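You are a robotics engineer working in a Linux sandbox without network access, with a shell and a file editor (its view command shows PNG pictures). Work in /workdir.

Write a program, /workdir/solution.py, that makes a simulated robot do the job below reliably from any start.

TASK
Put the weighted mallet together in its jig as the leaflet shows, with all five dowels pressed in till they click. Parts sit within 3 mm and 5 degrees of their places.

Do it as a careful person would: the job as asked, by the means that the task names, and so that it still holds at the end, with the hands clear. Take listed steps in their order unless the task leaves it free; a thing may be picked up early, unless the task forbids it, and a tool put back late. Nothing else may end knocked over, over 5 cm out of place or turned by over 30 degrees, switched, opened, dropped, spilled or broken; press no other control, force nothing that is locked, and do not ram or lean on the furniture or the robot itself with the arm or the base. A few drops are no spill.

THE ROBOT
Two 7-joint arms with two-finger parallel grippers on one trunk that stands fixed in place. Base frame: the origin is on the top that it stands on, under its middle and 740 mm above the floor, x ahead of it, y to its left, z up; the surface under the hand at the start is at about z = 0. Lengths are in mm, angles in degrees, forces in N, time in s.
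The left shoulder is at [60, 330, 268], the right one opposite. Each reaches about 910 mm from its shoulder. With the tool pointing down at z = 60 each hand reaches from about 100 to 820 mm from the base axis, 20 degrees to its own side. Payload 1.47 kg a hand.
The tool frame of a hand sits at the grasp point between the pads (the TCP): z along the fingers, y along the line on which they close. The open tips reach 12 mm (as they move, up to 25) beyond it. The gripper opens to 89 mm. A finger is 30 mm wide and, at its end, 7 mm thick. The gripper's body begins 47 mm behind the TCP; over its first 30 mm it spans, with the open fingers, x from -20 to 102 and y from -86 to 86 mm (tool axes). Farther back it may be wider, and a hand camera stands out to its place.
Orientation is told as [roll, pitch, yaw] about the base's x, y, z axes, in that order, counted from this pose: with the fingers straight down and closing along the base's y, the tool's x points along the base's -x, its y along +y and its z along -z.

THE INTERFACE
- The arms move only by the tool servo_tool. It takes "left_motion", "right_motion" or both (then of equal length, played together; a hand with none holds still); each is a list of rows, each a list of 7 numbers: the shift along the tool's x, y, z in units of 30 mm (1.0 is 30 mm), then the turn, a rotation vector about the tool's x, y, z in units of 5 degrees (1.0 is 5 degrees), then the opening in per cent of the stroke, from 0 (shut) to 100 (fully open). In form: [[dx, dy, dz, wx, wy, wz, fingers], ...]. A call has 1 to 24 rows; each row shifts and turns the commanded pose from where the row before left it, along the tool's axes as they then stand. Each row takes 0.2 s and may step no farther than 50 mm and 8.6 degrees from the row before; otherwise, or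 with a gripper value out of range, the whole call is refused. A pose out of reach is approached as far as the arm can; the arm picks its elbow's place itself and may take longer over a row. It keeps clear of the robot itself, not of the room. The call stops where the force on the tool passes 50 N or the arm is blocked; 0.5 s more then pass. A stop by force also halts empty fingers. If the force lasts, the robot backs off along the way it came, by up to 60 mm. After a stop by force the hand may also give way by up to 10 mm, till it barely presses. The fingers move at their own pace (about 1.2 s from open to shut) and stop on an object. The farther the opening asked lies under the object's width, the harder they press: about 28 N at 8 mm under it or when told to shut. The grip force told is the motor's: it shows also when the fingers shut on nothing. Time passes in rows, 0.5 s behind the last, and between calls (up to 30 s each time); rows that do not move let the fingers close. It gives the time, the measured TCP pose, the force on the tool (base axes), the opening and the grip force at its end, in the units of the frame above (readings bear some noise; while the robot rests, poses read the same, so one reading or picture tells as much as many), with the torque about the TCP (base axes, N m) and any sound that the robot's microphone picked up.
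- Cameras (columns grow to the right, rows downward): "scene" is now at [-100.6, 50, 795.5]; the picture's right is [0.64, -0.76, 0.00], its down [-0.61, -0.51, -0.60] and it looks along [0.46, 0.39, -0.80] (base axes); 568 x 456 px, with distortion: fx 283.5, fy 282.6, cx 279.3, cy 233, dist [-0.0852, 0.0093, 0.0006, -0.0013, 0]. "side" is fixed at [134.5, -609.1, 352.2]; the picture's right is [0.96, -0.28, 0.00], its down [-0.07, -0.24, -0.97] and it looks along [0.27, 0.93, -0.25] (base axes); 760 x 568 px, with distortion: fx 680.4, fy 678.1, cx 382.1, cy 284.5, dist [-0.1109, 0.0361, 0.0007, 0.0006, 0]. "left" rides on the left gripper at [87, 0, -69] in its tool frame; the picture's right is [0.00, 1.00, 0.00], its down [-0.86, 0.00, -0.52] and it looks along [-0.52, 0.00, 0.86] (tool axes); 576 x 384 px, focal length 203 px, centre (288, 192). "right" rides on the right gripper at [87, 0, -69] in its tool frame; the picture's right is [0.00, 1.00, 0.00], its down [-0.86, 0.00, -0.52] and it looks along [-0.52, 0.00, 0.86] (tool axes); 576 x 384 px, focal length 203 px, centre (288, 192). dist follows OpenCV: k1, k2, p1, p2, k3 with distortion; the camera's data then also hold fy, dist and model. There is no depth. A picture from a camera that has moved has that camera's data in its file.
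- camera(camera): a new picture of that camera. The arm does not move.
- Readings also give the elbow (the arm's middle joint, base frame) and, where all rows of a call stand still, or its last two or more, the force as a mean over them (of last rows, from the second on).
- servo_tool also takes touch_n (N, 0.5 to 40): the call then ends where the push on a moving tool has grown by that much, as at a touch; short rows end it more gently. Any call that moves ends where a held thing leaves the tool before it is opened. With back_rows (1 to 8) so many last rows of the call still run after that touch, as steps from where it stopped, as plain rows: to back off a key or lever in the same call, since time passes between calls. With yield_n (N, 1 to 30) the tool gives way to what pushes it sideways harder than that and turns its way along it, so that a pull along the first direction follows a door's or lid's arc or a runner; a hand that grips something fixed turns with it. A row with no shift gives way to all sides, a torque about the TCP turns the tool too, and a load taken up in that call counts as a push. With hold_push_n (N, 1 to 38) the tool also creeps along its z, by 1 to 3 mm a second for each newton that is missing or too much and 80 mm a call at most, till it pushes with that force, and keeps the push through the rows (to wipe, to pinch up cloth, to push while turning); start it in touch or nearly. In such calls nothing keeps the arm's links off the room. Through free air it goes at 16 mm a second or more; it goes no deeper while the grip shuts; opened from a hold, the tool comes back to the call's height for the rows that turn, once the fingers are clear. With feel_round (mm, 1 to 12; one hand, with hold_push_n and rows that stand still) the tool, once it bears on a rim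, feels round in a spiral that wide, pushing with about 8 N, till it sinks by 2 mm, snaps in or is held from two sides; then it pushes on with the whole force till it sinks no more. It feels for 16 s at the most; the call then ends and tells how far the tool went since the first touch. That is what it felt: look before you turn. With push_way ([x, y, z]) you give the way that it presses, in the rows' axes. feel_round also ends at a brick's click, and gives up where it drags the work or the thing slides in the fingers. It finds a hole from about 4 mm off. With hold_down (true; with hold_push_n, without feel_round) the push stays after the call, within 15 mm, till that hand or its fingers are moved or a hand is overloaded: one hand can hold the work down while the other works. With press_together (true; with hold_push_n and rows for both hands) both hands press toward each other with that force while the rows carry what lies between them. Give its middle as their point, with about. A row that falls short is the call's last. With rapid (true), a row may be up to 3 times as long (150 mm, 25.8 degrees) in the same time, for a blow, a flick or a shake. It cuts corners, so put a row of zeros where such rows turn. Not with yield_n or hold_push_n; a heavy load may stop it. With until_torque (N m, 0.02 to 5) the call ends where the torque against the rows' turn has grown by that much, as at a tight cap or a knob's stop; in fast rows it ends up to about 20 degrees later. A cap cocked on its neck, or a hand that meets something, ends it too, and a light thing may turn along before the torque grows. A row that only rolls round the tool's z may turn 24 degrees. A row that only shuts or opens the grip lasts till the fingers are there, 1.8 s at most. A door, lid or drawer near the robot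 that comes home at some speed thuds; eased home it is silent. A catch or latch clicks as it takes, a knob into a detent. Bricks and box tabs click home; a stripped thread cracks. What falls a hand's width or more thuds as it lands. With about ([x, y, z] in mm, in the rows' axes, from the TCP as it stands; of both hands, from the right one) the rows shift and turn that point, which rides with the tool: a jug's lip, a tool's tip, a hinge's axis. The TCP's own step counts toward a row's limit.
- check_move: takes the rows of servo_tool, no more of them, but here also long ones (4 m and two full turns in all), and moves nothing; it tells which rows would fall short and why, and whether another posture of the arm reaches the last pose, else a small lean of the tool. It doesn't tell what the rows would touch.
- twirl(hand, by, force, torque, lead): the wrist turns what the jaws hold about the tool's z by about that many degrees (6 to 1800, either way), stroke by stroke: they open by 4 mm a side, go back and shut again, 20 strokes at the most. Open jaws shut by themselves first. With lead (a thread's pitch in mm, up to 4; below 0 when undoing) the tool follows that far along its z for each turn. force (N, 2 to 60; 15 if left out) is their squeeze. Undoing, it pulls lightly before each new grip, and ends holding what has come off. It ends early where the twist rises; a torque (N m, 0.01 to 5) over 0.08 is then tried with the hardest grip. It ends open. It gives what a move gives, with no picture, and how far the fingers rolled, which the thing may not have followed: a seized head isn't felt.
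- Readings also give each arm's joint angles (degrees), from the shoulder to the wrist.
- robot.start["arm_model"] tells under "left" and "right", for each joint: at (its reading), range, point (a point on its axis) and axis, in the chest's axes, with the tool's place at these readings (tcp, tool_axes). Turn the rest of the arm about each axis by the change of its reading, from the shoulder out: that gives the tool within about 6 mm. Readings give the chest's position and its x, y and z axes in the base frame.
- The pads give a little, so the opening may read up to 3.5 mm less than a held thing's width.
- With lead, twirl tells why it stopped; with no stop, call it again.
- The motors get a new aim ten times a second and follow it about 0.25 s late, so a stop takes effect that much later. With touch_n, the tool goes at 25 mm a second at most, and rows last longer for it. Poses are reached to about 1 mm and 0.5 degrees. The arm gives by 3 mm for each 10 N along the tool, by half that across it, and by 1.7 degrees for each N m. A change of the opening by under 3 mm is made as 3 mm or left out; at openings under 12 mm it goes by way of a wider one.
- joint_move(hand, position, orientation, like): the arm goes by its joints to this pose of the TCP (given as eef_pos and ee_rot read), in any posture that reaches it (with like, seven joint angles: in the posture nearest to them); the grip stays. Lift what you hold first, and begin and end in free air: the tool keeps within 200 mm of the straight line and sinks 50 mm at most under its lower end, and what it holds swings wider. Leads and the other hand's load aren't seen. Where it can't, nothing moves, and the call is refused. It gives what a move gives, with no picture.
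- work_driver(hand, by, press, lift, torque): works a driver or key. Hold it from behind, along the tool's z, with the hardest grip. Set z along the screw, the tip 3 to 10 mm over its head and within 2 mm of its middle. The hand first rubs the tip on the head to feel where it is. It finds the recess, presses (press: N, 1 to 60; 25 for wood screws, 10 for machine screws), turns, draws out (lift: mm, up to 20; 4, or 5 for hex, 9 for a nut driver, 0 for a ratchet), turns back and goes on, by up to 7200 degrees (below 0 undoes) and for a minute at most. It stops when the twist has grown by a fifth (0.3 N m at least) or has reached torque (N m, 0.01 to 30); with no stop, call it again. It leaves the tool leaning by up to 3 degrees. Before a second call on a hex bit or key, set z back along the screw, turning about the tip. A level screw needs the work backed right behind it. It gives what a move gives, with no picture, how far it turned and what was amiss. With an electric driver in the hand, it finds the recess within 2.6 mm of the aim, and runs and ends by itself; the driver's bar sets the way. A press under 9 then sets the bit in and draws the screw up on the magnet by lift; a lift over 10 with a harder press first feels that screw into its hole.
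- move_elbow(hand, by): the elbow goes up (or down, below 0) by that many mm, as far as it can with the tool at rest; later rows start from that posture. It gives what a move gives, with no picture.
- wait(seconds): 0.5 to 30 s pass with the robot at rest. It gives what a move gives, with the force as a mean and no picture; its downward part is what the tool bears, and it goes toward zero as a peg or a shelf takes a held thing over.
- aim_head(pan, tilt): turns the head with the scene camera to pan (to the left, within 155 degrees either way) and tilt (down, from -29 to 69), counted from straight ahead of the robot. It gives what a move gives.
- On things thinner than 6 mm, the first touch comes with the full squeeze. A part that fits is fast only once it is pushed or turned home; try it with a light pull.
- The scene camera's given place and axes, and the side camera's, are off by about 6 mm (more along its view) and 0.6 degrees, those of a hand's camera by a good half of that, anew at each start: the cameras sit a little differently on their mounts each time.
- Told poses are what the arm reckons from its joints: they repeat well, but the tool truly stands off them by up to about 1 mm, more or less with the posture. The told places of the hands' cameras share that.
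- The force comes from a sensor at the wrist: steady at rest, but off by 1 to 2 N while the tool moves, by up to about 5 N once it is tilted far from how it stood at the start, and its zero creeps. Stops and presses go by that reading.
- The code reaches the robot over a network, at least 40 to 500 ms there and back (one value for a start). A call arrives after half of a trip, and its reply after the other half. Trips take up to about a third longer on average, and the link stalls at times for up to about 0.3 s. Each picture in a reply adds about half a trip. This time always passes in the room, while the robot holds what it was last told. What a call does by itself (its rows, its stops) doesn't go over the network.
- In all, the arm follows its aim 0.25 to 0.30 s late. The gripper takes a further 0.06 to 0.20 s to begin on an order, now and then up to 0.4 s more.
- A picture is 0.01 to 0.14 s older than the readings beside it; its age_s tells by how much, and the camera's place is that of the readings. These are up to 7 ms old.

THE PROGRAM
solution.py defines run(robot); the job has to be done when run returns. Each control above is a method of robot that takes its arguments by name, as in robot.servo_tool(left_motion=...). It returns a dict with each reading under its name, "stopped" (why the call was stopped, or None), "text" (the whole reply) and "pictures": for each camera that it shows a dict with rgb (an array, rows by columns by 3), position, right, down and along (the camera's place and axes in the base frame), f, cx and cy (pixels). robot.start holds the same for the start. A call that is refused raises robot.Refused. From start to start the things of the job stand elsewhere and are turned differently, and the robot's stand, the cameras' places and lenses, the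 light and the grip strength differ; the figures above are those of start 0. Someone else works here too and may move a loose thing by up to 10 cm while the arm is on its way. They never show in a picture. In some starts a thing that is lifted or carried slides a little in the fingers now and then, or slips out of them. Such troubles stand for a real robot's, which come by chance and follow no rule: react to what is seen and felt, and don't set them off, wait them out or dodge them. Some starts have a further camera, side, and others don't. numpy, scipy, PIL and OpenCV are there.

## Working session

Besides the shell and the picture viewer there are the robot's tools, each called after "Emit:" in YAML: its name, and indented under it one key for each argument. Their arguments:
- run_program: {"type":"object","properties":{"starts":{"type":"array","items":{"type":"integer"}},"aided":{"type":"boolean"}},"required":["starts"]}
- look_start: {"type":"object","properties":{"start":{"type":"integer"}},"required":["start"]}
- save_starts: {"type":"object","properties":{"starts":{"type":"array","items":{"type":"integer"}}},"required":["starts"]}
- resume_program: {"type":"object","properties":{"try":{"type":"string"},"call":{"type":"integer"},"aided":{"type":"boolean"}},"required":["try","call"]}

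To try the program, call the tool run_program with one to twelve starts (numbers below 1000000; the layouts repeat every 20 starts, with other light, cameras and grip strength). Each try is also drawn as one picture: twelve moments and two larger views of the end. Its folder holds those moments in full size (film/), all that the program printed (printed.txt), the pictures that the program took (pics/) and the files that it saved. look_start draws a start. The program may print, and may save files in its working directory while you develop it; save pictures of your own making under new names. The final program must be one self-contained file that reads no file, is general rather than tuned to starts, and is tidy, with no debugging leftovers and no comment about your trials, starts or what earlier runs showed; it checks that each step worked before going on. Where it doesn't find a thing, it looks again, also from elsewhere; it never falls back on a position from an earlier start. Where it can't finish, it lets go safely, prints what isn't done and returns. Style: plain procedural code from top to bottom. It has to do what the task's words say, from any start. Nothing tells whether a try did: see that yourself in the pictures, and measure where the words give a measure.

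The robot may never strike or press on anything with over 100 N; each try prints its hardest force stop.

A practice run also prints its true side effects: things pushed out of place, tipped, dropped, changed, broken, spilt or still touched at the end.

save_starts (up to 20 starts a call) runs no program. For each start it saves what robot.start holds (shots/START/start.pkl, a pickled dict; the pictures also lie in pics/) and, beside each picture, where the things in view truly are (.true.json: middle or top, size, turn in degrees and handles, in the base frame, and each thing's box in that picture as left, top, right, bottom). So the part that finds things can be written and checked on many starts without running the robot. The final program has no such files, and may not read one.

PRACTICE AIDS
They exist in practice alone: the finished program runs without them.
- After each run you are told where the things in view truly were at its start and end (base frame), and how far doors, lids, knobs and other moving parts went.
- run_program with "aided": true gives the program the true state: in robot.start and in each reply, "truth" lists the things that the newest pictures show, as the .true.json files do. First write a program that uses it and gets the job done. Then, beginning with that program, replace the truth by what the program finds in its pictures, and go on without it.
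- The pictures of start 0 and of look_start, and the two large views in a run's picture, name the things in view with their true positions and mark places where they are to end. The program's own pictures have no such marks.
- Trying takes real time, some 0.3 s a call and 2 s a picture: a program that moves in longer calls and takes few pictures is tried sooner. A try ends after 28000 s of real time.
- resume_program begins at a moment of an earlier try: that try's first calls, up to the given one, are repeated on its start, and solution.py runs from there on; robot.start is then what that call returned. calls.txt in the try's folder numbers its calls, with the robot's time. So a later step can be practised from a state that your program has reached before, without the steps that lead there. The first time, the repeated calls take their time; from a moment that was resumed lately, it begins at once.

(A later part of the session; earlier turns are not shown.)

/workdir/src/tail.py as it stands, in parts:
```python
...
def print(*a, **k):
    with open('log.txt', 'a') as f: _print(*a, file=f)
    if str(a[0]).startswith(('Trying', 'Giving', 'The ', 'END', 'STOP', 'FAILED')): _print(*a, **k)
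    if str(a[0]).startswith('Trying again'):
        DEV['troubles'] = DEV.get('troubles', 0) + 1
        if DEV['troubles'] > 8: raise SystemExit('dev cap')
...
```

```bash
cd /workdir && sed -n 1300,1690p bak/final_022.py; cat src/tail.py
```

```text
            if (hand_fits(tool, [width, width + 12], near, 1.5) and clearances(body, near).min() > 1
                    and reaches(hand, tool, solids, wrist, barred)):
                return turned
    return None


def plan_move(hand, part, sites, tilts):
    """The best way for this hand to take the part to one of the sites; or None."""
    solids, own = obstacles_for(hand, part), solids_of([part])
    near, settings, barred = solids_near(solids, middle_of(part), 300), {}, set()
    holds = [hold for hold in holds_on(part, tilts) if not any(
        np.linalg.norm(hold[1][:3, 3] - old[:3, 3]) < 7 and abs(hold[1][:3, 1] @ old[:3, 1]) > 0.9
        for old in part.get('failed', []))]
    postures = [(cost + 3 * abs(wrist) - 4 * is_over(hand, tool, wrist), number, wrist)
                for number, (cost, tool, _) in enumerate(holds) for wrist in (0, 1, -1)]
    options = [(cost + extra, number, wrist, spare, grow) for cost, number, wrist in postures
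               for extra, spare, grow in ((0, 12, 6), (1, 11, 3), (3, 8, 1.5), (6, 5, 0))]
    ruled_out = set()
    for _, number, wrist, spare, grow in sorted(options):
        _, tool, width = holds[number]
        if (number, wrist) in ruled_out:
            continue
        ruled_out.add((number, wrist))
        grip = grip_of(part, tool)
        key = (wrist, *np.round(grip[:3, 2 if is_round(part) else 0:] * 5).ravel())
        if settings.get(key, True) is None:
            continue
        if not hand_fits(tool, [width + 5], near):
            ruled_out.update({(number, 0), (number, 1), (number, -1)})
        elif not hand_fits(tool, [width + spare, width], near, grow) or not hand_fits(tool, [width + spare], own):
            ruled_out.remove((number, wrist))
        elif reaches(hand, tool, solids, wrist, barred):
            settings[key] = setting_for(hand, part, grip, width, sites, solids, wrist, barred)
            if settings[key]:
                return dict(hand=hand, tool=tool, wrist=wrist, width=width, spare=spare, site=settings[key])
    return None


def plan_drag(part):
    """How the shut fingertips can slide a part that no hold fits to where there is more room round it; or None."""
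    solids, top = obstacles_for('left', part), middle_of(part)
    near, skin = solids_near(solids, top, 450), carried(part['pose'], KINDS[part['kind']]['skin'])
    while solid_distances(np.array([top]), solids_of([part])).min() < -0.2:
        top[2] += 0.5
    _, hold, width = min(holds_on(part, (0,)), key=lambda hold: hold[0], default=(0, shift(*top) @ FINGERS_DOWN, 60))
    fingers = carried(shift(z=8) @ hold, hand_points(width + 20))
    least, room, ways = min(clearances(skin, near).min(), 0) - 1, clearances(fingers, near).min(), []
    for length, heading in itertools.product((25, 50, 80, 120, 170), range(0, 360, 15)):
        way = length * (jig_pose() @ turn(z=heading))[:3, 0]
        rolls = is_round(part) and abs(part['pose'][2, 2]) < 0.9 and abs(part['pose'][:3, 2] @ way) < 0.8 * length
        gain = min(clearances(fingers + way, near).min(), 8) - room
        if gain > 2 and not rolls and all(clearances(skin + way * share, near).min() > least for share in np.linspace(0, 1, 15)):
            ways.append((length / 30 - gain, way))
    offsets = ((0, 0), (0, 4), (0, -4), (11, 0), (-11, 0))
    for (_, way), offset, spin in itertools.product(sorted(ways, key=lambda way: way[0])[:8], offsets, (0, 180, 90, -90)):
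        tool = shift(*top) @ pointing_down(heading_of(way) + spin) @ shift(*offset, -fingertip(0))
        passed = [shift(*way * share) @ tool for share in np.linspace(1, 0, 8)]
        if (all(hand_fits(pose, [0], near) for pose in passed)
                and posture_for('left', passed + [hover_over(tool)], solids, 0) is not None):
            return dict(hand='left', tool=tool, wrist=0, way=way)
    return None


def next_move(part, site):
    """Straight to its place if that can be done; else to where the part can be taken better."""
    upright = abs(part['pose'][2, 2]) > 0.8
    across = np.array((1, 0, 0) if abs(part['pose'][2, 1]) > 0.7 and not is_round(part) else (0, 1, 0))
    hands = [hand for hand in SHOULDERS if part['refused'].count(hand) < 2]
    plan = plan_move('left', part, [site], (0, 10, -10)) if upright and 'left' in hands else None
    stopovers = [] if plan else spare_sites(part, [shift()], site)
    tilts = (0, 12, -12, 25, -25, 40, -40) if upright else (45, -45, 35, -35, 55, -55)
    for hand in hands:
        plan = plan or plan_move(hand, part, stopovers, tilts)
        if not plan and not upright:
            leans = (90, -90) if is_round(part) else (38, -38)
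            plan = plan_move(hand, part, spare_sites(part, [turn(*across * lean) for lean in leans]), (0, 15, -15, 30, -30))
    plan = plan or plan_drag(part)
    if not plan:
        part.update(lost=True, failed=[], refused=[], doubted=part['doubted'] + [middle_of(part)])
        raise Trouble(f"there is no way to take hold of the {part['kind']}")
    return plan


# ---------------------------------------------------------------- Handling

def line_up_over(part, site):
    """Brings a hand over the part and measures it from there; gives the plan and that view."""
    view = None
    for _ in range(5):
        plan = next_move(part, site)
        hand, hover = plan['hand'], hover_over(plan['tool'])
        if view and view['hand'] == hand and is_over(hand, plan['tool'], plan['wrist']):
            return plan, view
        park(OTHER[hand])
        if hand not in robot_state['calibrated']:
            calibrate(hand, fixture_views(hand), 0)
        try:
            travel(hand, hover, posture_for(hand, [plan['tool'], hover], obstacles_for(hand, part), plan['wrist']))
        except Refusal:
            part['failed'].append(plan['tool'])
            part['refused'].append(hand)
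            continue
        view = register(look(hand), middle_of(part))
        if not confirm(part, view):
            raise Trouble(f"the {part['kind']} is not where it was")
        for other in others_than(part):
            if other['kind'] in LOOSE_PARTS and not other.get('fixed') and solid_distances(
                    np.array([middle_of(part)]), solids_of([other])).min() < 90:
                fit([flat(other, 2, 2)], [view], (4, 2.5, 1.5))
    raise Trouble(f"the {part['kind']} does not keep its place")


def note_miss(part, plan):
    """Keeps a hold from being tried again; after every third miss the part is looked for anew."""
    part['failed'].append(plan['tool'])
    if len(part['failed']) % 3 == 0:
        part.update(lost=True, doubted=part['doubted'] + [middle_of(part)])


def pick_up(part, plan, view):
    hand, width = plan['hand'], plan['width']
    told = robot_state['aim'][hand] @ inverse(view['tool'])
    target = told @ plan['tool']
    set_gap(hand, width + plan['spare'])
    glide(hand, shift(z=45) @ target)
    glide(hand, target, 4, touch_n=5)
    if np.linalg.norm(tool_of(hand)[:3, 3] - target[:3, 3]) > 2.5:
        note_miss(part, plan)
        raise Trouble(f"the fingers did not get down to the {part['kind']}")
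    set_gap(hand, width - 8.5 if width > 21 else 0)
    if abs(gap_of(hand) - width) > 3:
        set_gap(hand, max(gap_of(hand) + 6, width + plan['spare']))
        note_miss(part, plan)
        raise Trouble(f"the fingers did not close on the {part['kind']}")
    grip = grip_of(part, inverse(told) @ robot_state['aim'][hand])
    robot_state['load'][hand] = dict(thing=part, grip=grip, width=width)
    part.update(failed=[], refused=[], stuck=False, clicks=robot_state['clicks'])
    rise(hand)


def drag(part, plan, view):
    """Slides a part along under the shut fingertips."""
    target = robot_state['aim']['left'] @ inverse(view['tool']) @ plan['tool']
    set_gap('left', 0)
    glide('left', shift(z=20) @ target)
    glide('left', shift(z=-4) @ target, 2, touch_n=3)
    part['lost'] = True
    if abs(tool_of('left')[2, 3] - target[2, 3]) < 3:
        glide('left', shift(*plan['way']) @ robot_state['aim']['left'], 6, hold_push_n=6)
        part['pose'] = shift(*plan['way']) @ part['pose']
    else:
        part['doubted'].append(middle_of(part))
    robot_state['aim']['left'] = tool_of('left')
    glide('left', shift(z=15) @ robot_state['aim']['left'], 5)


def measure_grip(view):
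    """Measures how the held part sits in the fingers, where it may have slid or swung."""
    load, tool, finds = load_of(view['hand']), view['tool'], []
    part, pads = load['thing'], shift(z=fingertip(load['width']) - 6)
    for slide, swing in itertools.product((0, 4, 8, 13, -4), (0, 6, -6, 14, -14)):
        part['pose'] = tool @ shift(z=slide) @ pads @ turn(y=swing) @ inverse(pads) @ load['grip']
        fit([(part, tool[:3, :3], (0.8, 0.4, 2.5, 0.3, 1.0, 0 if is_round(part) else 0.4))], [view], (4, 2.5, 1.5, 1.5))
        finds.append((support(part, [view])[0] - 0.03 * (slide != 0) - 0.05 * (swing != 0), part['pose']))
    score, part['pose'] = max(finds, key=lambda find: find[0])
    load['grip'] = inverse(tool) @ part['pose']
    return score


def height_over(part, site):
    """How high the part is above its seat."""
    middle = KINDS[part['kind']]['middle']
    return (carried(part['pose'], middle) - carried(pose_at(site, 0), middle))[2]


def aim_at(hand, site):
    """Brings the held part just above its place, by what the camera shows of both."""
    for _ in range(4):
        view = register(look(hand), site['frame'][:3, 3])
        measure_grip(view)
        error = inverse(view['tool']) @ pose_at(site, site['entry'] + 7) @ inverse(load_of(hand)['grip'])
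        if glide(hand, robot_state['aim'][hand] @ error, 5, touch_n=6):
            raise Trouble('the part met something on the way to its place')
        if np.linalg.norm(error[:2, 3]) < 0.6 and abs(error[2, 3]) < 3:
            break


def lower_into(hand, site):
    """Lowers the held part to where it is let go, feeling for the way in if it meets a rim; says whether it is in."""
    part, still = load_of(hand)['thing'], [[0, 0, 0, 0, 0, 0, robot_state['opening'][hand]]] * 3
    for may_feel in (True, True, False):
        depth = height_over(part, site) - site['release'] + (3 if site['release'] == 0 else 0)
        glide(hand, shift(z=-depth) @ robot_state['aim'][hand], 2, touch_n=4)
        height = height_over(part, site)
        if height < site['release'] + 2.5 or height > site['entry'] + 4 or not may_feel:
            return height < max(site['release'] + 2.5, site['entry'] - 14)
        call('servo_tool', **{f'{hand}_motion': still}, hold_push_n=9, feel_round=3,
             push_way=(-tool_of(hand)[2, :3]).tolist())
        robot_state['aim'][hand] = tool_of(hand)
        if height_over(part, site) < site['release'] + 1:
            return True


def centre_on(hand, line):
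    """Takes a seated part back to the x and y of the TCP at which it was aimed, as the dowels have some play."""
    aims, seat = robot_state['aim'], tool_of(hand)[2, 3]
    for allowed in (1.0, 0.7, 0.7):
        if np.linalg.norm(line - tool_of(hand)[:2, 3]) < allowed:
            break
        glide(hand, shift(z=seat + 2.5 - aims[hand][2, 3]) @ aims[hand])
        glide(hand, shift(*line - tool_of(hand)[:2, 3]) @ aims[hand], 0.5, touch_n=7)
    glide(hand, shift(z=seat - aims[hand][2, 3]) @ aims[hand], 0.5, touch_n=3)


def let_go(hand):
    load = robot_state['load'].pop(hand)
    set_gap(hand, load['width'] + 12)
    glide(hand, robot_state['aim'][hand] @ shift(z=-30), 6)
    rise(hand)


def put_down(hand, site):
    part, grip = load_of(hand)['thing'], load_of(hand)['grip']
    low = pose_at(site, site['release']) @ inverse(grip)
    hover = raised(pose_at(site, site['entry'] + 16) @ inverse(grip), outline_of(hand))
    travel(hand, hover, posture_for(hand, [low, hover], surroundings(hand), side_of(joints_of(hand))))
    if not site['final']:
        glide(hand, shift(z=20) @ low)
        glide(hand, shift(z=-3) @ low, 2, touch_n=2.5)
        let_go(hand)
        part.update(pose=pose_at(site, 0), lost=10 < tilt_of(site['resting']) < 80)
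        return
    for _ in range(3):
        aim_at(hand, site)
        at_rest, line = reading(hand, 'contact_force'), tool_of(hand)[:2, 3]
        if lower_into(hand, site):
            if part['kind'] == 'dowel':
                push_down(hand, tool_of(hand)[2, 3] - height_over(part, site), 11, at_rest)
            elif site['release'] == 0:
                centre_on(hand, line)
            let_go(hand)
            part['pose'] = pose_at(site, 0)
            return
        glide(hand, shift(z=max(5.0, site['entry'] + 10 - height_over(part, site))) @ robot_state['aim'][hand], 5)
    raise Trouble(f"the {part['kind']} does not go into its place")


def press(part, site, force):
    """Presses on a part with the shut fingertips; gives how high they feel it to be above its seat."""
    kind = part['kind']
    spot = (-22 if kind == 'handle' else 0, 0, KINDS[kind]['boxes'][0][5])
    top = carried(part['pose'], spot)
    target = shift(*top) @ pointing_down(0 if kind == 'dowel' else 90) @ shift(z=-fingertip(0))
    above = raised(target, hand_points(0), max(CARRY_HEIGHT, top[2] + 12))
    travel('left', above, posture_for('left', [target, above], surroundings('left'), 0))
    set_gap('left', 0)
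    glide('left', above)
    at_rest, lowest = reading('left', 'contact_force'), shift(z=-height_over(part, site) - 6) @ target
    glide('left', lowest, 2, touch_n=3)
    push_down('left', lowest[2, 3], force, at_rest)
    height = tool_of('left')[2, 3] - fingertip(0) - carried(pose_at(site, 0), spot)[2]
    glide('left', shift(z=10) @ robot_state['aim']['left'], 5)
    rise('left')
    return height


def inspect(part, site, known_there):
    """Looks at a part that should be in its place, and measures how it sits there; gives the view."""
    set_gap('left', STROKE)
    over = raised(robot_state['aim']['left'], hand_points(STROKE), site['frame'][2, 3] + 85)
    glide('left', over)
    part['lost'] = True
    view = register(look('left'), site['frame'][:3, 3])
    score, part['pose'] = seated(part['kind'], site, [view])
    if score < SURE and not known_there:
        raise Trouble(f"the {part['kind']} is not to be seen in its place")
    part['lost'] = False
    return view


def in_place(part, site):
    """Whether the part has entered its place, so that at most a push from above is wanting."""
    kind, pose = part['kind'], inverse(site['frame']) @ part['pose']
    period = KINDS[kind].get('period', 1)
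    skew = (heading_of(pose[:3, 0]) + period / 2) % period - period / 2
    aside = np.linalg.norm((carried(pose, KINDS[kind]['middle']) - KINDS[kind]['middle'])[:2])
    return aside < 4 and abs(skew) < 4 and abs(pose[2, 2]) > 0.99 and height_over(part, site) < site['entry'] - 2


def make_fast(part, site):
    """Sees to it that the part sits all the way down, and that a dowel has clicked."""
    dowel = part['kind'] == 'dowel'
    for force in (28, 36, 42) if dowel else (0, 10, 18):
        clicked = robot_state['clicks'] > part['clicks']
        felt = force > 0 and -3 < press(part, site, 12 if dowel and clicked else force) < 2
        view = inspect(part, site, dowel and felt)
        down = felt or height_over(part, site) < 1.8
        if down and (not dowel or force > 40 or robot_state['clicks'] > part['clicks']):
            part.update(pose=pose_at(site, 0), fixed=True)
            fit([flat(part, 0.8, 0.8)], [view], (3, 2, 1.5, 1.5))
            return
    part['stuck'] = True
    raise Trouble(f"the {part['kind']} does not sit in its place")


def free_hands():
    """Sets down whatever is held, and opens the hands up in the free air."""
    for hand in SHOULDERS:
        rise(hand)
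        load = load_of(hand)
        if load:
            part, grip = load['thing'], load['grip']
            site = setting_for(hand, part, grip, load['width'], spare_sites(part, stances_of(part['kind'])),
                               surroundings(hand), side_of(joints_of(hand)), set())
            if site is None or load.get('awkward'):
                glide(hand, shift(z=-foot_of(part) - 3) @ robot_state['aim'][hand], 3, touch_n=4)
                let_go(hand)
                part['lost'] = True
            else:
                load['awkward'] = True
                put_down(hand, site)
        if gap_of(hand) < STROKE - 3:
            set_gap(hand, STROKE)


def do_step(steps):
    """Takes a part to its place in one of these steps, which are all of a kind; gives the step that is done.

    It tries again whenever something goes wrong.
    """
    kind, sites = steps[0][0], [site_of(step) for step in steps]
    loose = [thing for thing in all_of(kind) if not thing.get('fixed')]
    part = min(loose, key=lambda thing: (bool(thing.get('lost')), middle_of(thing)[0]))
    part.update(clicks=robot_state['clicks'], failed=[], refused=[], doubted=[])
    for _ in range(16):
        try:
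            free_hands()
            park('right')
            if part.get('lost'):
                seek(part, sites + (empty_rack_holes() if kind == 'dowel' else []))
            if part.get('stuck') or not any(in_place(part, site) for site in sites):
                plan, view = line_up_over(part, sites[0])
                if 'way' in plan:
                    drag(part, plan, view)
                    continue
                pick_up(part, plan, view)
                put_down(plan['hand'], plan['site'])
            for step, site in zip(steps, sites):
                if in_place(part, site):
                    make_fast(part, site)
                    return step
        except Trouble as trouble:
            print(f'Trying again, as {trouble}.')
    raise Trouble(f'the {kind} could not be put in its place')


def begin(robot):
    robot_state.update({'robot': robot, 'reading': robot.start, 'clicks': 0, 'spots': [], 'calibrated': set()})
    robot_state.update({name: {} for name in ('model', 'aim', 'opening', 'load', 'mount', 'grey', 'hand points')})
    things[:] = [dict(kind='trunk', pose=shift())]
    for hand, shoulder in SHOULDERS.items():
        model = {name: np.array(robot.start['arm_model'][hand][name], float)
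                 for name in ('at', 'range', 'point', 'axis', 'tcp', 'tool_axes')}
        robot_state['model'][hand] = dict(model, axis=unit(model['axis']))
        robot_state['aim'][hand] = tool_of(hand)
        robot_state['opening'][hand] = 100.0
        robot_state['mount'][hand] = NOMINAL_MOUNT
        things.append(dict(kind='column', pose=shift(*shoulder[:2])))
    prepare_models()


def run(robot):
    begin(robot)
    to_do = list(STEPS)
    try:
        survey()
        while to_do:
            to_do.remove(do_step([step for step in to_do if step[0] == to_do[0][0]]))
        print('The mallet is put together.')
    except Trouble as trouble:
        print(f'Giving up, as {trouble}. Not in place:', ', '.join(step[0] for step in to_do))
    for _ in range(3):
        try:
            free_hands()
            rise('left', 200)
            return
        except Trouble as trouble:
            print(f'The hands are not clear yet, as {trouble}.')


# ======== dev only
import pickle, copy, time as _time
DEV = dict(n=0, t0=_time.time())
TRUE_NAMES = {'marked cheek': ('marked cheek', -90), 'red cheek': ('red cheek', -90), 'handle': ('mallet handle', 90), 'block': ('core block', 90), 'weight': ('brass weight', 0), 'dowel': ('dowel', 0)}
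def r1(v, n=1): return np.round(np.asarray(v, float), n).tolist()
def desc(t):
    m = middle_of(t); s = f"{t['kind']} {r1(m)} yaw {heading_of(t['pose'][:3, 0]):.1f} tilt {tilt_of(t['pose']):.1f}"
    tr = DEV.get('truth')
    if tr and t['kind'] in TRUE_NAMES:
        name, d = TRUE_NAMES[t['kind']]
        c = [i for i in tr if i['name'] == name]
        if c:
            i = min(c, key=lambda i: np.linalg.norm(m - i['centre']))
            s += f" | err {r1(m - i['centre'])}" + ('' if is_round(t) else f" dyaw {(heading_of(t['pose'][:3, 0]) - i['yaw'] - d + 90) % 180 - 90:.1f}") + f" ttilt {i['tilt']}"
    return s
def now(): return f"[{robot_state['reading'].get('time_s', 0):.0f}s]"
def wrap(name, after=None, before=None):
    f = globals()[name]
    def g(*a, **k):
        if before: before(*a, **k)
        r = f(*a, **k)
        if after: after(r, *a, **k)
        return r
    globals()[name] = g
def dev_look(hand):
    call('wait', seconds=0.5)
    r = robot_state['robot'].camera(camera=hand)
    DEV['truth'] = r.get('truth'); DEV['n'] += 1
    pic = r['pictures'][hand]
    import inspect as _i
    tag = [f.function for f in _i.stack()[1:6] if f.function not in ('g', '<listcomp>')][:3]
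    load = load_of(hand)
    pickle.dump(dict(pic=pic, hand=hand, reading={k: v for k, v in robot_state['reading'].items() if k not in ('pictures', 'text', 'truth')}, things=copy.deepcopy(things), held=None if not load else ([i for i, t in enumerate(things) if t is load['thing']][0], load['grip'], load['width']), mount=robot_state['mount'], grey=robot_state['grey'], truth=DEV['truth'], tag=tag), open(f"v{DEV['n']:03d}.pkl", 'wb'))
    print(f"    look {DEV['n']} {tag[0]} {now()}")
    return view_from(hand, pic)
look = dev_look
def after_call(r, control, **k):
    h = k.get('hand') or ('right' if 'right_motion' in k else 'left'); R = robot_state['reading']
    if control == 'joint_move':
        dj = np.abs(joints_of(h) - k['like']).max()
        if dj > 6 or r or abs(k['like'][4]) > 60: print(f"    jm {h} {r1(k['position'], 0)} like {r1(k['like'], 0)} got {r1(joints_of(h), 0)} {r}")
    elif control == 'servo_tool' and (r or R.get('heard') or DEV.get('loud')):
        print(f"    servo {r1(reading(h, 'eef_pos'))} aim {r1(robot_state['aim'][h][:3, 3])} F {r1(reading(h, 'contact_force'))} gap {gap_of(h)} {R.get('heard', '')} {'FEEL ' if 'feel_round' in k else ''}{(r or '').split(';')[0][:70]}")
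wrap('call', after_call)
_call = call
def call(control, **k):
    try: return _call(control, **k)
    except Refusal as e:
        print('    REFUSED', e, r1(joints_of(k.get('hand', 'left')), 0), '->', r1(k.get('like', 0), 0), r1(k.get('position', 0), 0)); raise
def after_survey(r):
    print('survey', now(), 'mount', r1((inverse(NOMINAL_MOUNT) @ robot_state['mount']['left'])[:3, 3]), r1(turn_between(NOMINAL_MOUNT, robot_state['mount']['left']), 2))
    for t in things[3:]:
        if t['kind'] != 'dowel': print('  ', desc(t) if 'hue' in KINDS[t['kind']] and not t.get('fixed') else (t['kind'], r1(t['pose'][:3, 3]), round(heading_of(t['pose'][:3, 0]), 2)), 'LOST' if t.get('lost') else '')
wrap('survey', after_survey)
_best_of = best_of
def best_of(finds):
    DEV['scores'] = r1(sorted([f[0] for f in finds], reverse=True)[:3], 2)
    if not robot_state['calibrated'] or len(all_of('weight')) < 2: print('   scores', DEV['scores'])
    return _best_of(finds)
wrap('do_step', before=lambda steps: print('STEP', steps[0][:3], now(), f"real {_time.time() - DEV['t0']:.0f}"))
wrap('confirm', lambda r, part, view: print('  confirm', r, DEV['scores'], desc(part)))
def before_pick(part, plan, view):
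    g = inverse(part['pose']) @ plan['tool']
    print(f"  pick {plan['hand']} {'final' if plan['site']['final'] else 'spare ' + str(r1(plan['site']['frame'][:3, 3], 0))} head {heading_of(plan['tool'][:3, 0]):.0f} tilt {angle_between(plan['tool'][:3, 2], (0, 0, -1)):.0f} w {plan['width']}+{plan['spare']} tcp {r1(g[:3, 3])}")
wrap('pick_up', before=before_pick)
def before_grip(view): DEV['g'] = load_of(view['hand'])['grip']
def after_grip(r, view):
    l = load_of(view['hand']); m = KINDS[l['thing']['kind']]['middle']
    print(f"  grip {r:.2f} d {r1(carried(l['grip'], m) - carried(DEV['g'], m))} rot {r1(DEV['g'][:3, :3] @ turn_between(DEV['g'], l['grip']))} reg {r1(view['tool'][:3, 3] - tool_of(view['hand'])[:3, 3])}", desc(l['thing']))
wrap('measure_grip', after_grip, before_grip)
wrap('lower_into', lambda r, hand, site: print(f"  lowered {r} height {height_over(load_of(hand)['thing'], site):.1f} (release {site['release']}, entry {site['entry']})"))
def before_push(*a): DEV['loud'] = DEV.get('push loud')
def after_push(r, hand, lowest, force, rest): DEV['loud'] = False; print(f"  pushed to {force} N: tcp z {tool_of(hand)[2, 3]:.1f} clicks {robot_state['clicks']}")
wrap('push_down', after_push, before_push)
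wrap('press', lambda r, part, site, force: print(f'  pressed {force}: felt {r:.1f}'))
_score_of = score_of
def score_of(thing, views):
    s = _score_of(thing, views); DEV.setdefault('all', []).append(s); return s
def before_inspect(*a): DEV['all'] = []
wrap('inspect', lambda r, part, site, known: print('  inspect', round(height_over(part, site), 1), r1(DEV['all'], 2), 'off', r1(middle_of(part) - carried(pose_at(site, 0), KINDS[part['kind']]['middle'])), desc(part)), before_inspect)
wrap('finds_anyhow', lambda r, part, views, centre, reach, sites: [print(f'  anyhow {reach} {s:.2f} ({len(views)} views)', desc(dict(kind=part['kind'], pose=p))) for s, p in r])
def before_seek(part, site):
    print('  seek', desc(part), now()); DEV['seeks'] = DEV.get('seeks', 0) + 1
    if DEV['seeks'] > 1: raise SystemExit('dev cap')
def after_seek(r, part, site): print('  seek found', desc(part)); DEV['seeks'] = 0
wrap('seek', after_seek, before_seek)
_print = print
def print(*a, **k):
    with open('log.txt', 'a') as f: _print(*a, file=f)
    if str(a[0]).startswith(('Trying', 'Giving', 'The ', 'END', 'STOP', 'FAILED')): _print(*a, **k)
    if str(a[0]).startswith('Trying again'):
        DEV['troubles'] = DEV.get('troubles', 0) + 1
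        if DEV['troubles'] > 8: raise SystemExit('dev cap')
_run = run
def run(robot):
    try:
        _run(robot)
    except SystemExit as e:
        print('STOP', e)
    finally:
        print('END', now(), f"real {_time.time() - DEV['t0']:.0f}", 'looks', DEV['n'])
wrap('drag', before=lambda part, plan, view: print(f"  pick DRAG way {r1(plan['way'], 0)} head {heading_of(plan['tool'][:3, 0]):.0f}", desc(part)))
def before_next(*a): DEV['tn'] = _time.process_time()
def after_next(r, *a):
    if _time.process_time() - DEV['tn'] > 5: print(f"  planning took {_time.process_time() - DEV['tn']:.0f}")
wrap('next_move', after_next, before_next)
wrap('centre_on', lambda r, hand, line: print('  centred', r1(tool_of(hand)[:2, 3] - line)), lambda hand, line: print('  centring', r1(tool_of(hand)[:2, 3] - line)))
wrap('find_fixture', lambda r, kind, views: print(f'  fixture {kind} {r:.2f}', DEV['scores']))
```

```bash
cd /workdir && head -c 7000 runs/023_start305/log.txt | cut -c1-200
```

```text
   scores [0.9, 0.7, 0.46]
  fixture jig 0.90 [0.9, 0.7, 0.46]
    look 1 look_at [20s]
    look 2 look_at [25s]
    look 3 look_at [30s]
   scores [0.81, 0.4, 0.38]
  fixture jig 0.81 [0.81, 0.4, 0.38]
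   scores [0.77, 0.48, 0.42]
  fixture rack 0.77 [0.77, 0.48, 0.42]
    jm left [347.0, -63.0, 206.0] like [53.0, 4.0, 1.0, 115.0, 0.0, 60.0, 54.0] got [46.0, 5.0, 8.0, 115.0, -1.0, 60.0, 54.0] 
    look 4 look_at [42s]
    look 5 look_at [47s]
    look 6 look_at [58s]
    look 7 look_at [62s]
   scores [0.81]
   scores [0.81, 0.33, 0.09]
   scores [0.7, 0.52, 0.49]
   scores [0.88, 0.82, 0.0]
   scores [0.82, 0.0, 0.0]
   scores [1.13, 1.03]
   scores [1.03]
survey [62s] mount [1.5, 3.2, -0.9] [0.08, -0.21, -0.16]
   ('jig', [414.6, 99.9, 0.0], 0.05) 
   ('rack', [329.8, -60.5, 0.0], 0.1) 
   ('wall', [0.0, 486.9, 0.0], 0.0) 
   ('leaflet', [505.6, 81.0, 0.0], -2.95) 
   ('leaflet', [527.2, -621.0, 0.0], 0.05) 
   marked cheek [212.4, 361.3, 9.0] yaw 35.9 tilt 0.0 | err [-0.6, -0.7, 0.0] dyaw -0.1 ttilt 0 
   red cheek [448.7, 375.7, 9.0] yaw 0.4 tilt 0.0 | err [-0.3, -0.3, 0.0] dyaw 0.4 ttilt 0 
   handle [329.0, 241.8, 11.0] yaw -2.9 tilt 0.0 | err [-0.0, -0.2, 0.0] dyaw 0.1 ttilt 0 
   block [537.9, -184.7, 11.0] yaw 111.0 tilt 0.0 | err [-0.1, -0.7, -0.0] dyaw -0.0 ttilt 0 
   block [96.9, -189.3, 11.0] yaw 69.6 tilt 0.0 | err [-1.1, -1.3, 0.0] dyaw -0.4 ttilt 0 
   weight [436.8, -109.7, 10.5] yaw 0.0 tilt 0.0 | err [-0.2, -0.7, -0.5] ttilt 0 
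   weight [461.5, -37.4, 10.5] yaw 0.0 tilt 0.0 | err [0.5, -0.4, -0.5] ttilt 0 
STEP ('marked cheek', 0, 0) [62s] real 41
    jm left [464.0, 228.0, 343.0] like [-3.0, -45.0, 24.0, 157.0, 89.0, 12.0, 77.0] got [-2.0, -45.0, 23.0, 157.0, 88.0, 12.0, 77.0] 
    jm left [390.0, 366.0, 279.0] like [0.0, -41.0, 26.0, 159.0, 127.0, -28.0, 115.0] got [-0.0, -41.0, 26.0, 158.0, 128.0, -28.0, 115.0] 
    jm left [200.0, 378.0, 99.0] like [-0.0, -15.0, 0.0, 159.0, 168.0, -42.0, 135.0] got [-0.0, -15.0, 0.0, 159.0, 168.0, -42.0, 135.0] 
    look 8 line_up_over [88s]
  confirm True [0.82, 0.78, 0.3] marked cheek [212.3, 361.1, 9.0] yaw 36.1 tilt 0.0 | err [-0.7, -0.9, 0.0] dyaw 0.1 ttilt 0
  pick left final head -54 tilt 10 w 58.0+12 tcp [0.0, 20.4, 29.4]
Trying again, as the fingers did not get down to the marked cheek.
    jm left [248.0, 293.0, 123.0] like [33.0, -8.0, 17.0, 155.0, 151.0, -48.0, 138.0] got [31.0, -8.0, 19.0, 155.0, 151.0, -48.0, 138.0] 
    jm left [213.0, 360.0, 100.0] like [7.0, -10.0, 0.0, 156.0, 167.0, -44.0, 143.0] got [11.0, -10.0, -3.0, 156.0, 167.0, -44.0, 144.0] 
    look 9 line_up_over [108s]
  confirm True [0.82, 0.36, 0.35] marked cheek [159.4, 387.1, 9.0] yaw 34.8 tilt 0.0 | err [-0.6, 0.1, 0.0] dyaw -0.2 ttilt 0
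    jm left [203.0, 288.0, 82.0] like [24.0, -5.0, 7.0, 155.0, 171.0, -41.0, 147.0] got [22.0, -5.0, 9.0, 155.0, 171.0, -42.0, 147.0] 
    REFUSED joint_move was refused: it found no way there; nothing moved [22.0, -5.0, 9.0, 155.0, 171.0, -42.0, 147.0] -> [49.0, -3.0, -25.0, 156.0, 162.0, -51.0, 164.0] [185.0, 350.0, 102.0]
    jm left [194.0, 314.0, 110.0] like [45.0, -3.0, -16.0, 152.0, 167.0, -52.0, 159.0] got [43.0, -3.0, -14.0, 152.0, 167.0, -52.0, 159.0] 
    REFUSED joint_move was refused: it found no way there; nothing moved [43.0, -3.0, -14.0, 152.0, 167.0, -52.0, 159.0] -> [49.0, -3.0, -25.0, 156.0, 162.0, -51.0, 164.0] [185.0, 350.0, 102.0]
Trying again, as there is no way to take hold of the marked cheek.
  seek marked cheek [159.4, 387.1, 9.0] yaw 34.8 tilt 0.0 | err [-0.6, 0.1, 0.0] dyaw -0.2 ttilt 0 [117s]
    look 10 seek [123s]
  anyhow 150 0.45 (1 views) marked cheek [159.7, 387.2, 9.0] yaw 34.8 tilt 0.0 | err [-0.3, 0.2, 0.0] dyaw -0.2 ttilt 0
  anyhow 150 0.25 (1 views) marked cheek [179.1, 359.3, 9.0] yaw 34.9 tilt 0.0 | err [19.1, -27.7, 0.0] dyaw -0.1 ttilt 0
  anyhow 24 0.45 (1 views) marked cheek [159.7, 387.2, 9.0] yaw 34.8 tilt 0.0 | err [-0.3, 0.2, 0.0] dyaw -0.2 ttilt 0
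  anyhow 24 0.13 (1 views) marked cheek [208.8, 324.0, 29.0] yaw 35.0 tilt 90.0 | err [48.8, -63.0, 20.0] dyaw 0.0 ttilt 0
  seek found marked cheek [159.7, 387.2, 9.0] yaw 34.8 tilt 0.0 | err [-0.3, 0.2, 0.0] dyaw -0.2 ttilt 0
    REFUSED joint_move was refused: it found no way there; nothing moved [43.0, -3.0, -14.0, 152.0, 167.0, -52.0, 159.0] -> [49.0, -3.0, -25.0, 156.0, 162.0, -51.0, 164.0] [186.0, 350.0, 102.0]
    REFUSED joint_move was refused: it found no way there; nothing moved [43.0, -3.0, -14.0, 152.0, 167.0, -52.0, 159.0] -> [49.0, -3.0, -25.0, 156.0, 162.0, -51.0, 164.0] [186.0, 350.0, 102.0]
Trying again, as there is no way to take hold of the marked cheek.
  seek marked cheek [159.7, 387.2, 9.0] yaw 34.8 tilt 0.0 | err [-0.3, 0.2, 0.0] dyaw -0.2 ttilt 0 [123s]
    look 11 seek [136s]
  anyhow 150 0.29 (1 views) marked cheek [159.7, 387.2, 9.0] yaw 34.8 tilt 0.0 | err [-0.3, 0.2, 0.0] dyaw -0.2 ttilt 0
  anyhow 150 0.18 (1 views) marked cheek [226.2, 283.7, 51.0] yaw 34.7 tilt 90.0 | err [66.2, -103.3, 42.0] dyaw -0.3 ttilt 0
  anyhow 24 0.29 (1 views) marked cheek [159.7, 387.2, 9.0] yaw 34.8 tilt 0.0 | err [-0.3, 0.2, 0.0] dyaw -0.2 ttilt 0
  anyhow 24 0.23 (1 views) marked cheek [186.4, 317.7, 36.9] yaw -62.9 tilt 91.7 | err [26.4, -69.3, 27.9] dyaw 82.1 ttilt 0
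    jm left [436.0, 234.0, 144.0] like [27.0, -5.0, 10.0, 146.0, 120.0, -24.0, 129.0] got [31.0, -5.0, 6.0, 146.0, 120.0, -24.0, 129.0] 
    jm left [461.0, 8.0, 219.0] like [11.0, -7.0, 34.0, 141.0, 72.0, 4.0, 99.0] got [14.0, -7.0, 31.0, 141.0, 72.0, 4.0, 98.0] 
    look 12 look_at [150s]
    look 13 look_at [154s]
    look 14 look_at [159s]
  anyhow 24 0.27 (3 views) marked cheek [159.8, 386.7, 9.0] yaw 34.7 tilt 0.4 | err [-0.2, -0.3, 0.0] dyaw -0.3 ttilt 0
  anyhow 24 0.27 (3 views) marked cheek [188.3, 345.6, 9.0] yaw 34.8 tilt 0.0 | err [28.3, -41.4, 0.0] dyaw -0.2 ttilt 0
    look 15 look_at [174s]
    look 16 look_at [179s]
    jm left [544.0, 96.0, 260.0] like [11.0, 4.0, 17.0, 111.0, -9.0, 54.0, 1.0] got [21.0, 3.0, 8.0, 111.0, -9.0, 54.0, 1.0] 
    look 17 look_at [190s]
    look 18 look_at [195s]
    look 19 look_at [201s]
    look 20 look_at [206s]
  anyhow 430 0.36 (10 views) marked cheek [176.5, 362.7, 9.0] yaw 34.8 tilt 0.0 | err [16.5, -24.3, 0.0] dyaw -0.2 ttilt 0
  anyhow 430 0.29 (10 views) marked cheek [159.8, 386.8, 9.0] yaw 34.8 tilt 0.0 | err [-0.2, -0.2, 0.0] dyaw -0.2 ttilt 0
    look 21 look_at [234s]
    look 22 look_at [242s]
  anyhow 24 0.38 (2 views) marked cheek [171.1, 370.8, 9.0] yaw 34.8 tilt 0.0 | err [11.1, -16.2, 0.0] dyaw -0.2 ttilt 0
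  anyhow 24 0.29 (2 views) marked cheek [160.0, 386.8, 9.0] yaw 34.8 tilt 0.0 | err [0.0, -0.2, 0.0] dyaw -0.2 ttilt 0
  anyhow 24 0.38 (12 views) marked cheek [149.0, 402.4, 9.0] yaw 34.8 tilt 0.0 | err [-11.0, 15.4, 0.0] dyaw -0.2 ttilt 0
  anyhow 24 0.29 (12 views) marked cheek [159.9, 386.8, 9.0] yaw 34.8 tilt 0.0 | err [-0.1, -0.2, 0.0] dyaw -0.2 ttilt 0
  seek found marked cheek [171.1, 370.8, 9.0] yaw 34.8 tilt 0.0 | err [11.1, -16.2, 0.0] dyaw
```

```bash
cd /workdir && sed -n 30,62p runs/023_start305/calls.txt | tr '\n' ';'; echo; sed -n 30,75p runs/022_start305/calls.txt | tr '\n' ';'; echo; ls runs/023_start305/pics | head -20 | tr '\n' ' '; echo; ls runs/022_start305/pics | head -30 | tr '\n' ' '; cat sh.py; cat src/x_loud.py
```

```text
30 80.7 s joint_move;31 82.6 s joint_move;32 84.5 s joint_move;33 86.4 s joint_move;34 87.7 s wait;35 88.1 s camera;36 90.8 s servo_tool;37 92.0 s servo_tool;38 94.7 s servo_tool;39 96.4 s servo_tool;40 97.9 s servo_tool;41 105.0 s joint_move;42 106.5 s joint_move;43 107.9 s wait;44 108.2 s camera;45 112.2 s joint_move;46 114.6 s servo_tool;47 116.8 s joint_move;48 122.8 s wait;49 123.2 s camera;50 135.9 s wait;51 136.2 s camera;52 143.1 s joint_move;53 145.1 s joint_move;54 146.9 s joint_move;55 148.7 s joint_move;56 150.1 s wait;57 150.4 s camera;58 153.1 s joint_move;59 154.4 s wait;60 154.8 s camera;61 157.5 s joint_move;62 158.9 s wait;
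30 100.5 s joint_move;31 102.3 s joint_move;32 104.1 s joint_move;33 105.7 s joint_move;34 107.3 s joint_move;35 108.7 s wait;36 109.0 s camera;37 111.8 s servo_tool;38 113.1 s servo_tool;39 115.8 s servo_tool;40 117.4 s servo_tool;41 118.9 s servo_tool;42 125.9 s joint_move;43 128.1 s joint_move;44 129.5 s wait;45 129.9 s camera;46 135.6 s servo_tool;47 136.9 s servo_tool;48 140.2 s servo_tool;49 142.4 s servo_tool;50 144.2 s servo_tool;51 147.9 s joint_move;52 150.5 s joint_move;53 153.7 s joint_move;54 155.2 s servo_tool;55 158.6 s servo_tool;56 160.0 s servo_tool;57 161.9 s servo_tool;58 163.2 s servo_tool;59 164.6 s servo_tool;60 166.2 s joint_move;61 167.5 s wait;62 167.9 s camera;63 169.9 s servo_tool;64 171.2 s servo_tool;65 174.6 s servo_tool;66 176.8 s servo_tool;67 178.4 s servo_tool;68 181.1 s joint_move;69 182.5 s wait;70 182.8 s camera;71 186.7 s servo_tool;72 188.1 s wait;73 188.4 s camera;74 190.1 s servo_tool;75 192.2 s servo_tool;
000_left.json 000_left.png 000_right.json 000_right.png 000_scene.json 000_scene.png 000_side.json 000_side.png 011_left.json 011_left.png 015_left.json 015_left.png 018_left.json 018_left.png 024_left.json 024_left.png 028_left.json 028_left.png 035_left.json 035_left.png 
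000_left.json 000_left.png 000_right.json 000_right.png 000_scene.json 000_scene.png 000_side.json 000_side.png 011_left.json 011_left.png 015_left.json 015_left.png 019_left.json 019_left.png 024_left.json 024_left.png 028_left.json 028_left.png 035_left.json 035_left.png 038_left.json 038_left.png 047_left.json 047_left.png 058_left.json 058_left.png 079_left.json 079_left.png 089_left.json 089_left.png exec(open('/workdir/dev.py').read())
# sh.py run n,n,n [cols] [crop x0,x1,y0,y1] [scale] [marks]
import glob
a=sys.argv; run=f'runs/{a[1]}' if '_' in a[1] else glob.glob(f'runs/{int(a[1]):03d}_*')[0]
show([f'{run}/v{int(n):03d}.pkl' for n in a[2].split(',')],'v/a.png',int(a[3]) if len(a)>3 else 2,tuple(map(int,a[4].split(','))) if len(a)>4 and a[4]!='-' else None,int(a[5]) if len(a)>5 else 1,len(a)<7)
DEV['push loud']=True
```

View /workdir/runs/023_start305/film.png

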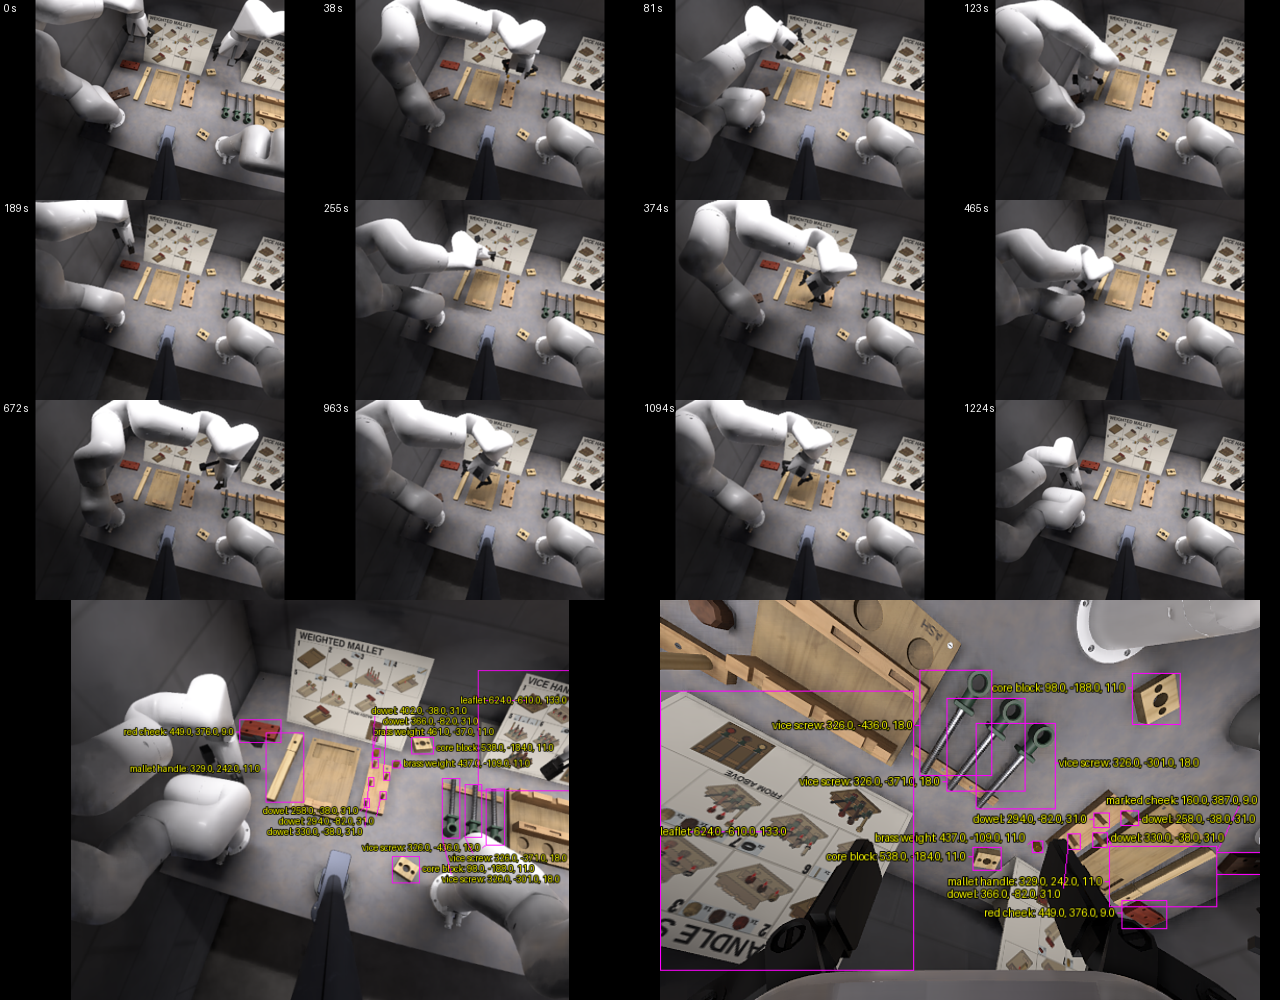

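```bash
cd /workdir && cat > solution.py <<'E'
def run(robot):
    print(robot.start['text'][:1500])
    t = robot.start.get('truth') or []
    print([(i['name'], i['centre']) for i in t if 'marked' in i['name']])
E
grep -E "^(STEP|Trying|  DROP|  seek|  pick|    REFUSED|    servo|  lowered|  inspect|  anyhow|  pushed|  pressed|  confirm)" runs/023_start326/log.txt | cut -c1-190 | tail -60
```

```text
  pushed to 12 N: tcp z 89.1 clicks 1
  pressed 12: felt -1.3
  inspect -0.6 [0.69, 0.41, 0.41, 0.44, 0.4] off [0.1, 1.2, -0.6] dowel [445.2, 390.8, 38.4] yaw -0.3 tilt 0.2 | err [0.2, -1.2, 0.4] ttilt 1
STEP ('dowel', -19.5, -41) [181s] real 88
  confirm True [0.67] dowel [343.5, 167.3, 31.0] yaw -0.4 tilt 0.0 | err [-0.5, -0.7, 0.0] ttilt 0
  pick left final head 0 tilt 0 w 10+12 tcp [0.0, 0.0, 58.0]
    servo [444.4, 308.2, 83.0] aim [443.7, 307.8, 74.8] F [0.3, 0.0, 0.7] gap 9.9  stopped in row 6 (left hand): the force on the tool changed by as much
    servo [445.9, 308.6, 74.9] aim [443.7, 307.8, 83.0] F [0.0, -0.1, 1.9] gap 9.9  FEEL stopped in row 3 (left hand): it sank and bears again, or is held from
  lowered True height 5.4 (release 5, entry 14)
  pushed to 11 N: tcp z 74.6 clicks 1
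    servo [445.0, 307.8, 95.0] aim [444.6, 307.6, 84.4] F [-0.2, -0.1, 1.1] gap 0.0  stopped in row 8 (left hand): the force on the tool changed by as much
    servo [442.8, 307.5, 90.2] aim [440.6, 307.9, 84.5] F [-0.3, 0.0, 9.7] gap 0.0 snap 
  pushed to 28 N: tcp z 89.7 clicks 2
  pressed 28: felt -0.7
  inspect -0.6 [0.69, 0.43, 0.42, 0.43, 0.37] off [0.1, 0.5, -0.6] dowel [444.7, 308.1, 38.4] yaw -0.3 tilt 0.1 | err [-0.3, -0.9, -0.6] ttilt 1
STEP ('dowel', 0, 0) [235s] real 109
  confirm True [0.66] dowel [379.5, 211.3, 31.0] yaw -0.4 tilt 0.0 | err [-0.5, -0.7, 0.0] ttilt 0
  pick left final head 0 tilt 0 w 10+12 tcp [0.0, 0.0, 58.0]
    servo [463.9, 349.2, 83.4] aim [463.7, 349.8, 76.1] F [0.1, -0.2, 0.4] gap 9.9  stopped in row 6 (left hand): the force on the tool changed by as much
    servo [464.3, 347.8, 70.0] aim [463.7, 349.8, 83.4] F [-0.8, 0.2, 1.2] gap 9.6  FEEL stopped in row 3 (left hand): it sank and bears again, or is held from
  lowered True height -0.2 (release 5, entry 14)
  pushed to 11 N: tcp z 70.0 clicks 2
    servo [465.0, 348.4, 91.3] aim [464.3, 348.5, 84.4] F [0.0, -0.3, 0.1] gap 0.0  stopped in row 10 (left hand): the force on the tool changed by as muc
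    servo [464.9, 348.6, 90.7] aim [463.4, 348.7, 86.8] F [0.1, -0.3, 7.1] gap 0.0 snap 
  pushed to 28 N: tcp z 90.8 clicks 3
  pressed 28: felt 0.4
  inspect 0.5 [0.66, 0.66, 0.35, 0.43, 0.36] off [-0.1, -0.3, 0.5] dowel [464.3, 348.2, 39.5] yaw -0.3 tilt 0.0 | err [-0.7, -0.8, -0.5] ttilt 1
STEP ('dowel', 19.5, 41) [292s] real 132
  confirm True [0.72] dowel [415.1, 166.9, 31.0] yaw -0.4 tilt 0.0 | err [-0.9, -1.1, 0.0] ttilt 0
  pick left final head 0 tilt 0 w 10+12 tcp [0.0, 0.0, 58.0]
    servo [483.6, 389.2, 83.2] aim [483.3, 389.6, 75.1] F [0.0, -0.2, 0.2] gap 9.9  stopped in row 7 (left hand): the force on the tool changed by as much
    servo [485.0, 388.7, 69.8] aim [483.3, 389.6, 83.2] F [-1.1, -0.1, 1.0] gap 9.6  FEEL stopped in row 3 (left hand): it sank and bears again, or is held from
  lowered True height -0.2 (release 5, entry 14)
  pushed to 11 N: tcp z 69.8 clicks 3
    servo [484.0, 389.5, 92.0] aim [484.1, 389.4, 84.4] F [-0.4, 0.1, 0.7] gap 0.0  stopped in row 9 (left hand): the force on the tool changed by as much
    servo [483.3, 389.3, 90.0] aim [481.0, 389.1, 84.5] F [-0.5, 0.0, 8.9] gap 0.0 snap 
  pushed to 28 N: tcp z 90.1 clicks 4
  pressed 28: felt -0.3
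  inspect -1.5 [0.47, 0.31, 0.31, 0.42, 0.37] off [0.4, -0.6, -1.5] dowel [484.4, 388.8, 37.5] yaw -0.3 tilt 0.2 | err [-1.6, -1.2, -1.5] ttilt 1
STEP ('dowel', 19.5, -41) [355s] real 158
  confirm True [0.76, 0.11, 0.0] dowel [451.4, 210.8, 31.0] yaw -0.4 tilt 0.0 | err [-0.6, -1.2, 0.0] ttilt 0
  pick left final head 0 tilt 0 w 10+12 tcp [0.0, 0.0, 58.0]
    servo [483.7, 307.2, 83.6] aim [483.0, 307.6, 75.8] F [-0.4, 0.0, 0.4] gap 9.9  stopped in row 6 (left hand): the force on the tool changed by as much
    servo [486.4, 307.7, 77.9] aim [486.8, 307.4, 74.7] F [0.6, -0.1, 0.7] gap 9.9  stopped in row 2 (left hand): the force on the tool changed by as much
  lowered True height 4.8 (release 5, entry 14)
  pushed to 11 N: tcp z 74.4 clicks 4
  pushed to 28 N: tcp z 84.7 clicks 4
  pressed 28: felt -5.7
Trying again, as the dowel is not to be seen in its place.
  seek dowel [484.2, 307.3, 53.3] yaw -0.3 tilt 0.1 | err [39.2, -0.7, 14.3] ttilt 0 [432s]
  anyhow 150 0.11 (3 views) dowel [556.7, 189.1, 58.2] yaw -12.8 tilt 108.2 | err [10.7, -113.9, 34.2] ttilt 146
  anyhow 150 0.10 (3 views) dowel [326.6, 161.3, 25.0] yaw -0.3 tilt 90.0 | err [-118.4, -146.7, -14.0] ttilt 0
  anyhow 430 0.13 (10 views) dowel [453.0, -95.0, 5.0] yaw 87.4 tilt 90.0 | err [8.0, -403.0, -34.0] ttilt 0
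  anyhow 430 0.08 (10 views) dowel [343.3, 167.6, 29.7] yaw -0.4 tilt 0.1 | err [-101.7, -140.4, -9.3] ttilt 0
  anyhow 430 0.21 (17 views) dowel [452.7, -91.1, 16.1] yaw -86.2 tilt 107.5 | err [7.7, -399.1, -22.9] ttilt 0
  anyhow 430 0.08 (17 views) dowel [343.3, 167.7, 29.7] yaw -0.4 tilt 0.1 | err [-101.7, -140.3, -9.3] ttilt 0
  anyhow 24 0.20 (3 views) dowel [453.1, -89.4, 5.0] yaw 89.5 tilt 90.0 | err [8.1, -397.4, -34.0] ttilt 0
  anyhow 24 0.15 (3 views) dowel [453.1, -116.4, 27.0] yaw 0.0 tilt 0.0 | err [8.1, -424.4, -12.0] ttilt 0
Trying again, as the dowel was not found.
  seek dowel [484.2, 307.3, 53.3] yaw -0.3 tilt 0.1 | err [39.2, -0.7, 14.3] ttilt 0 [573s]
```

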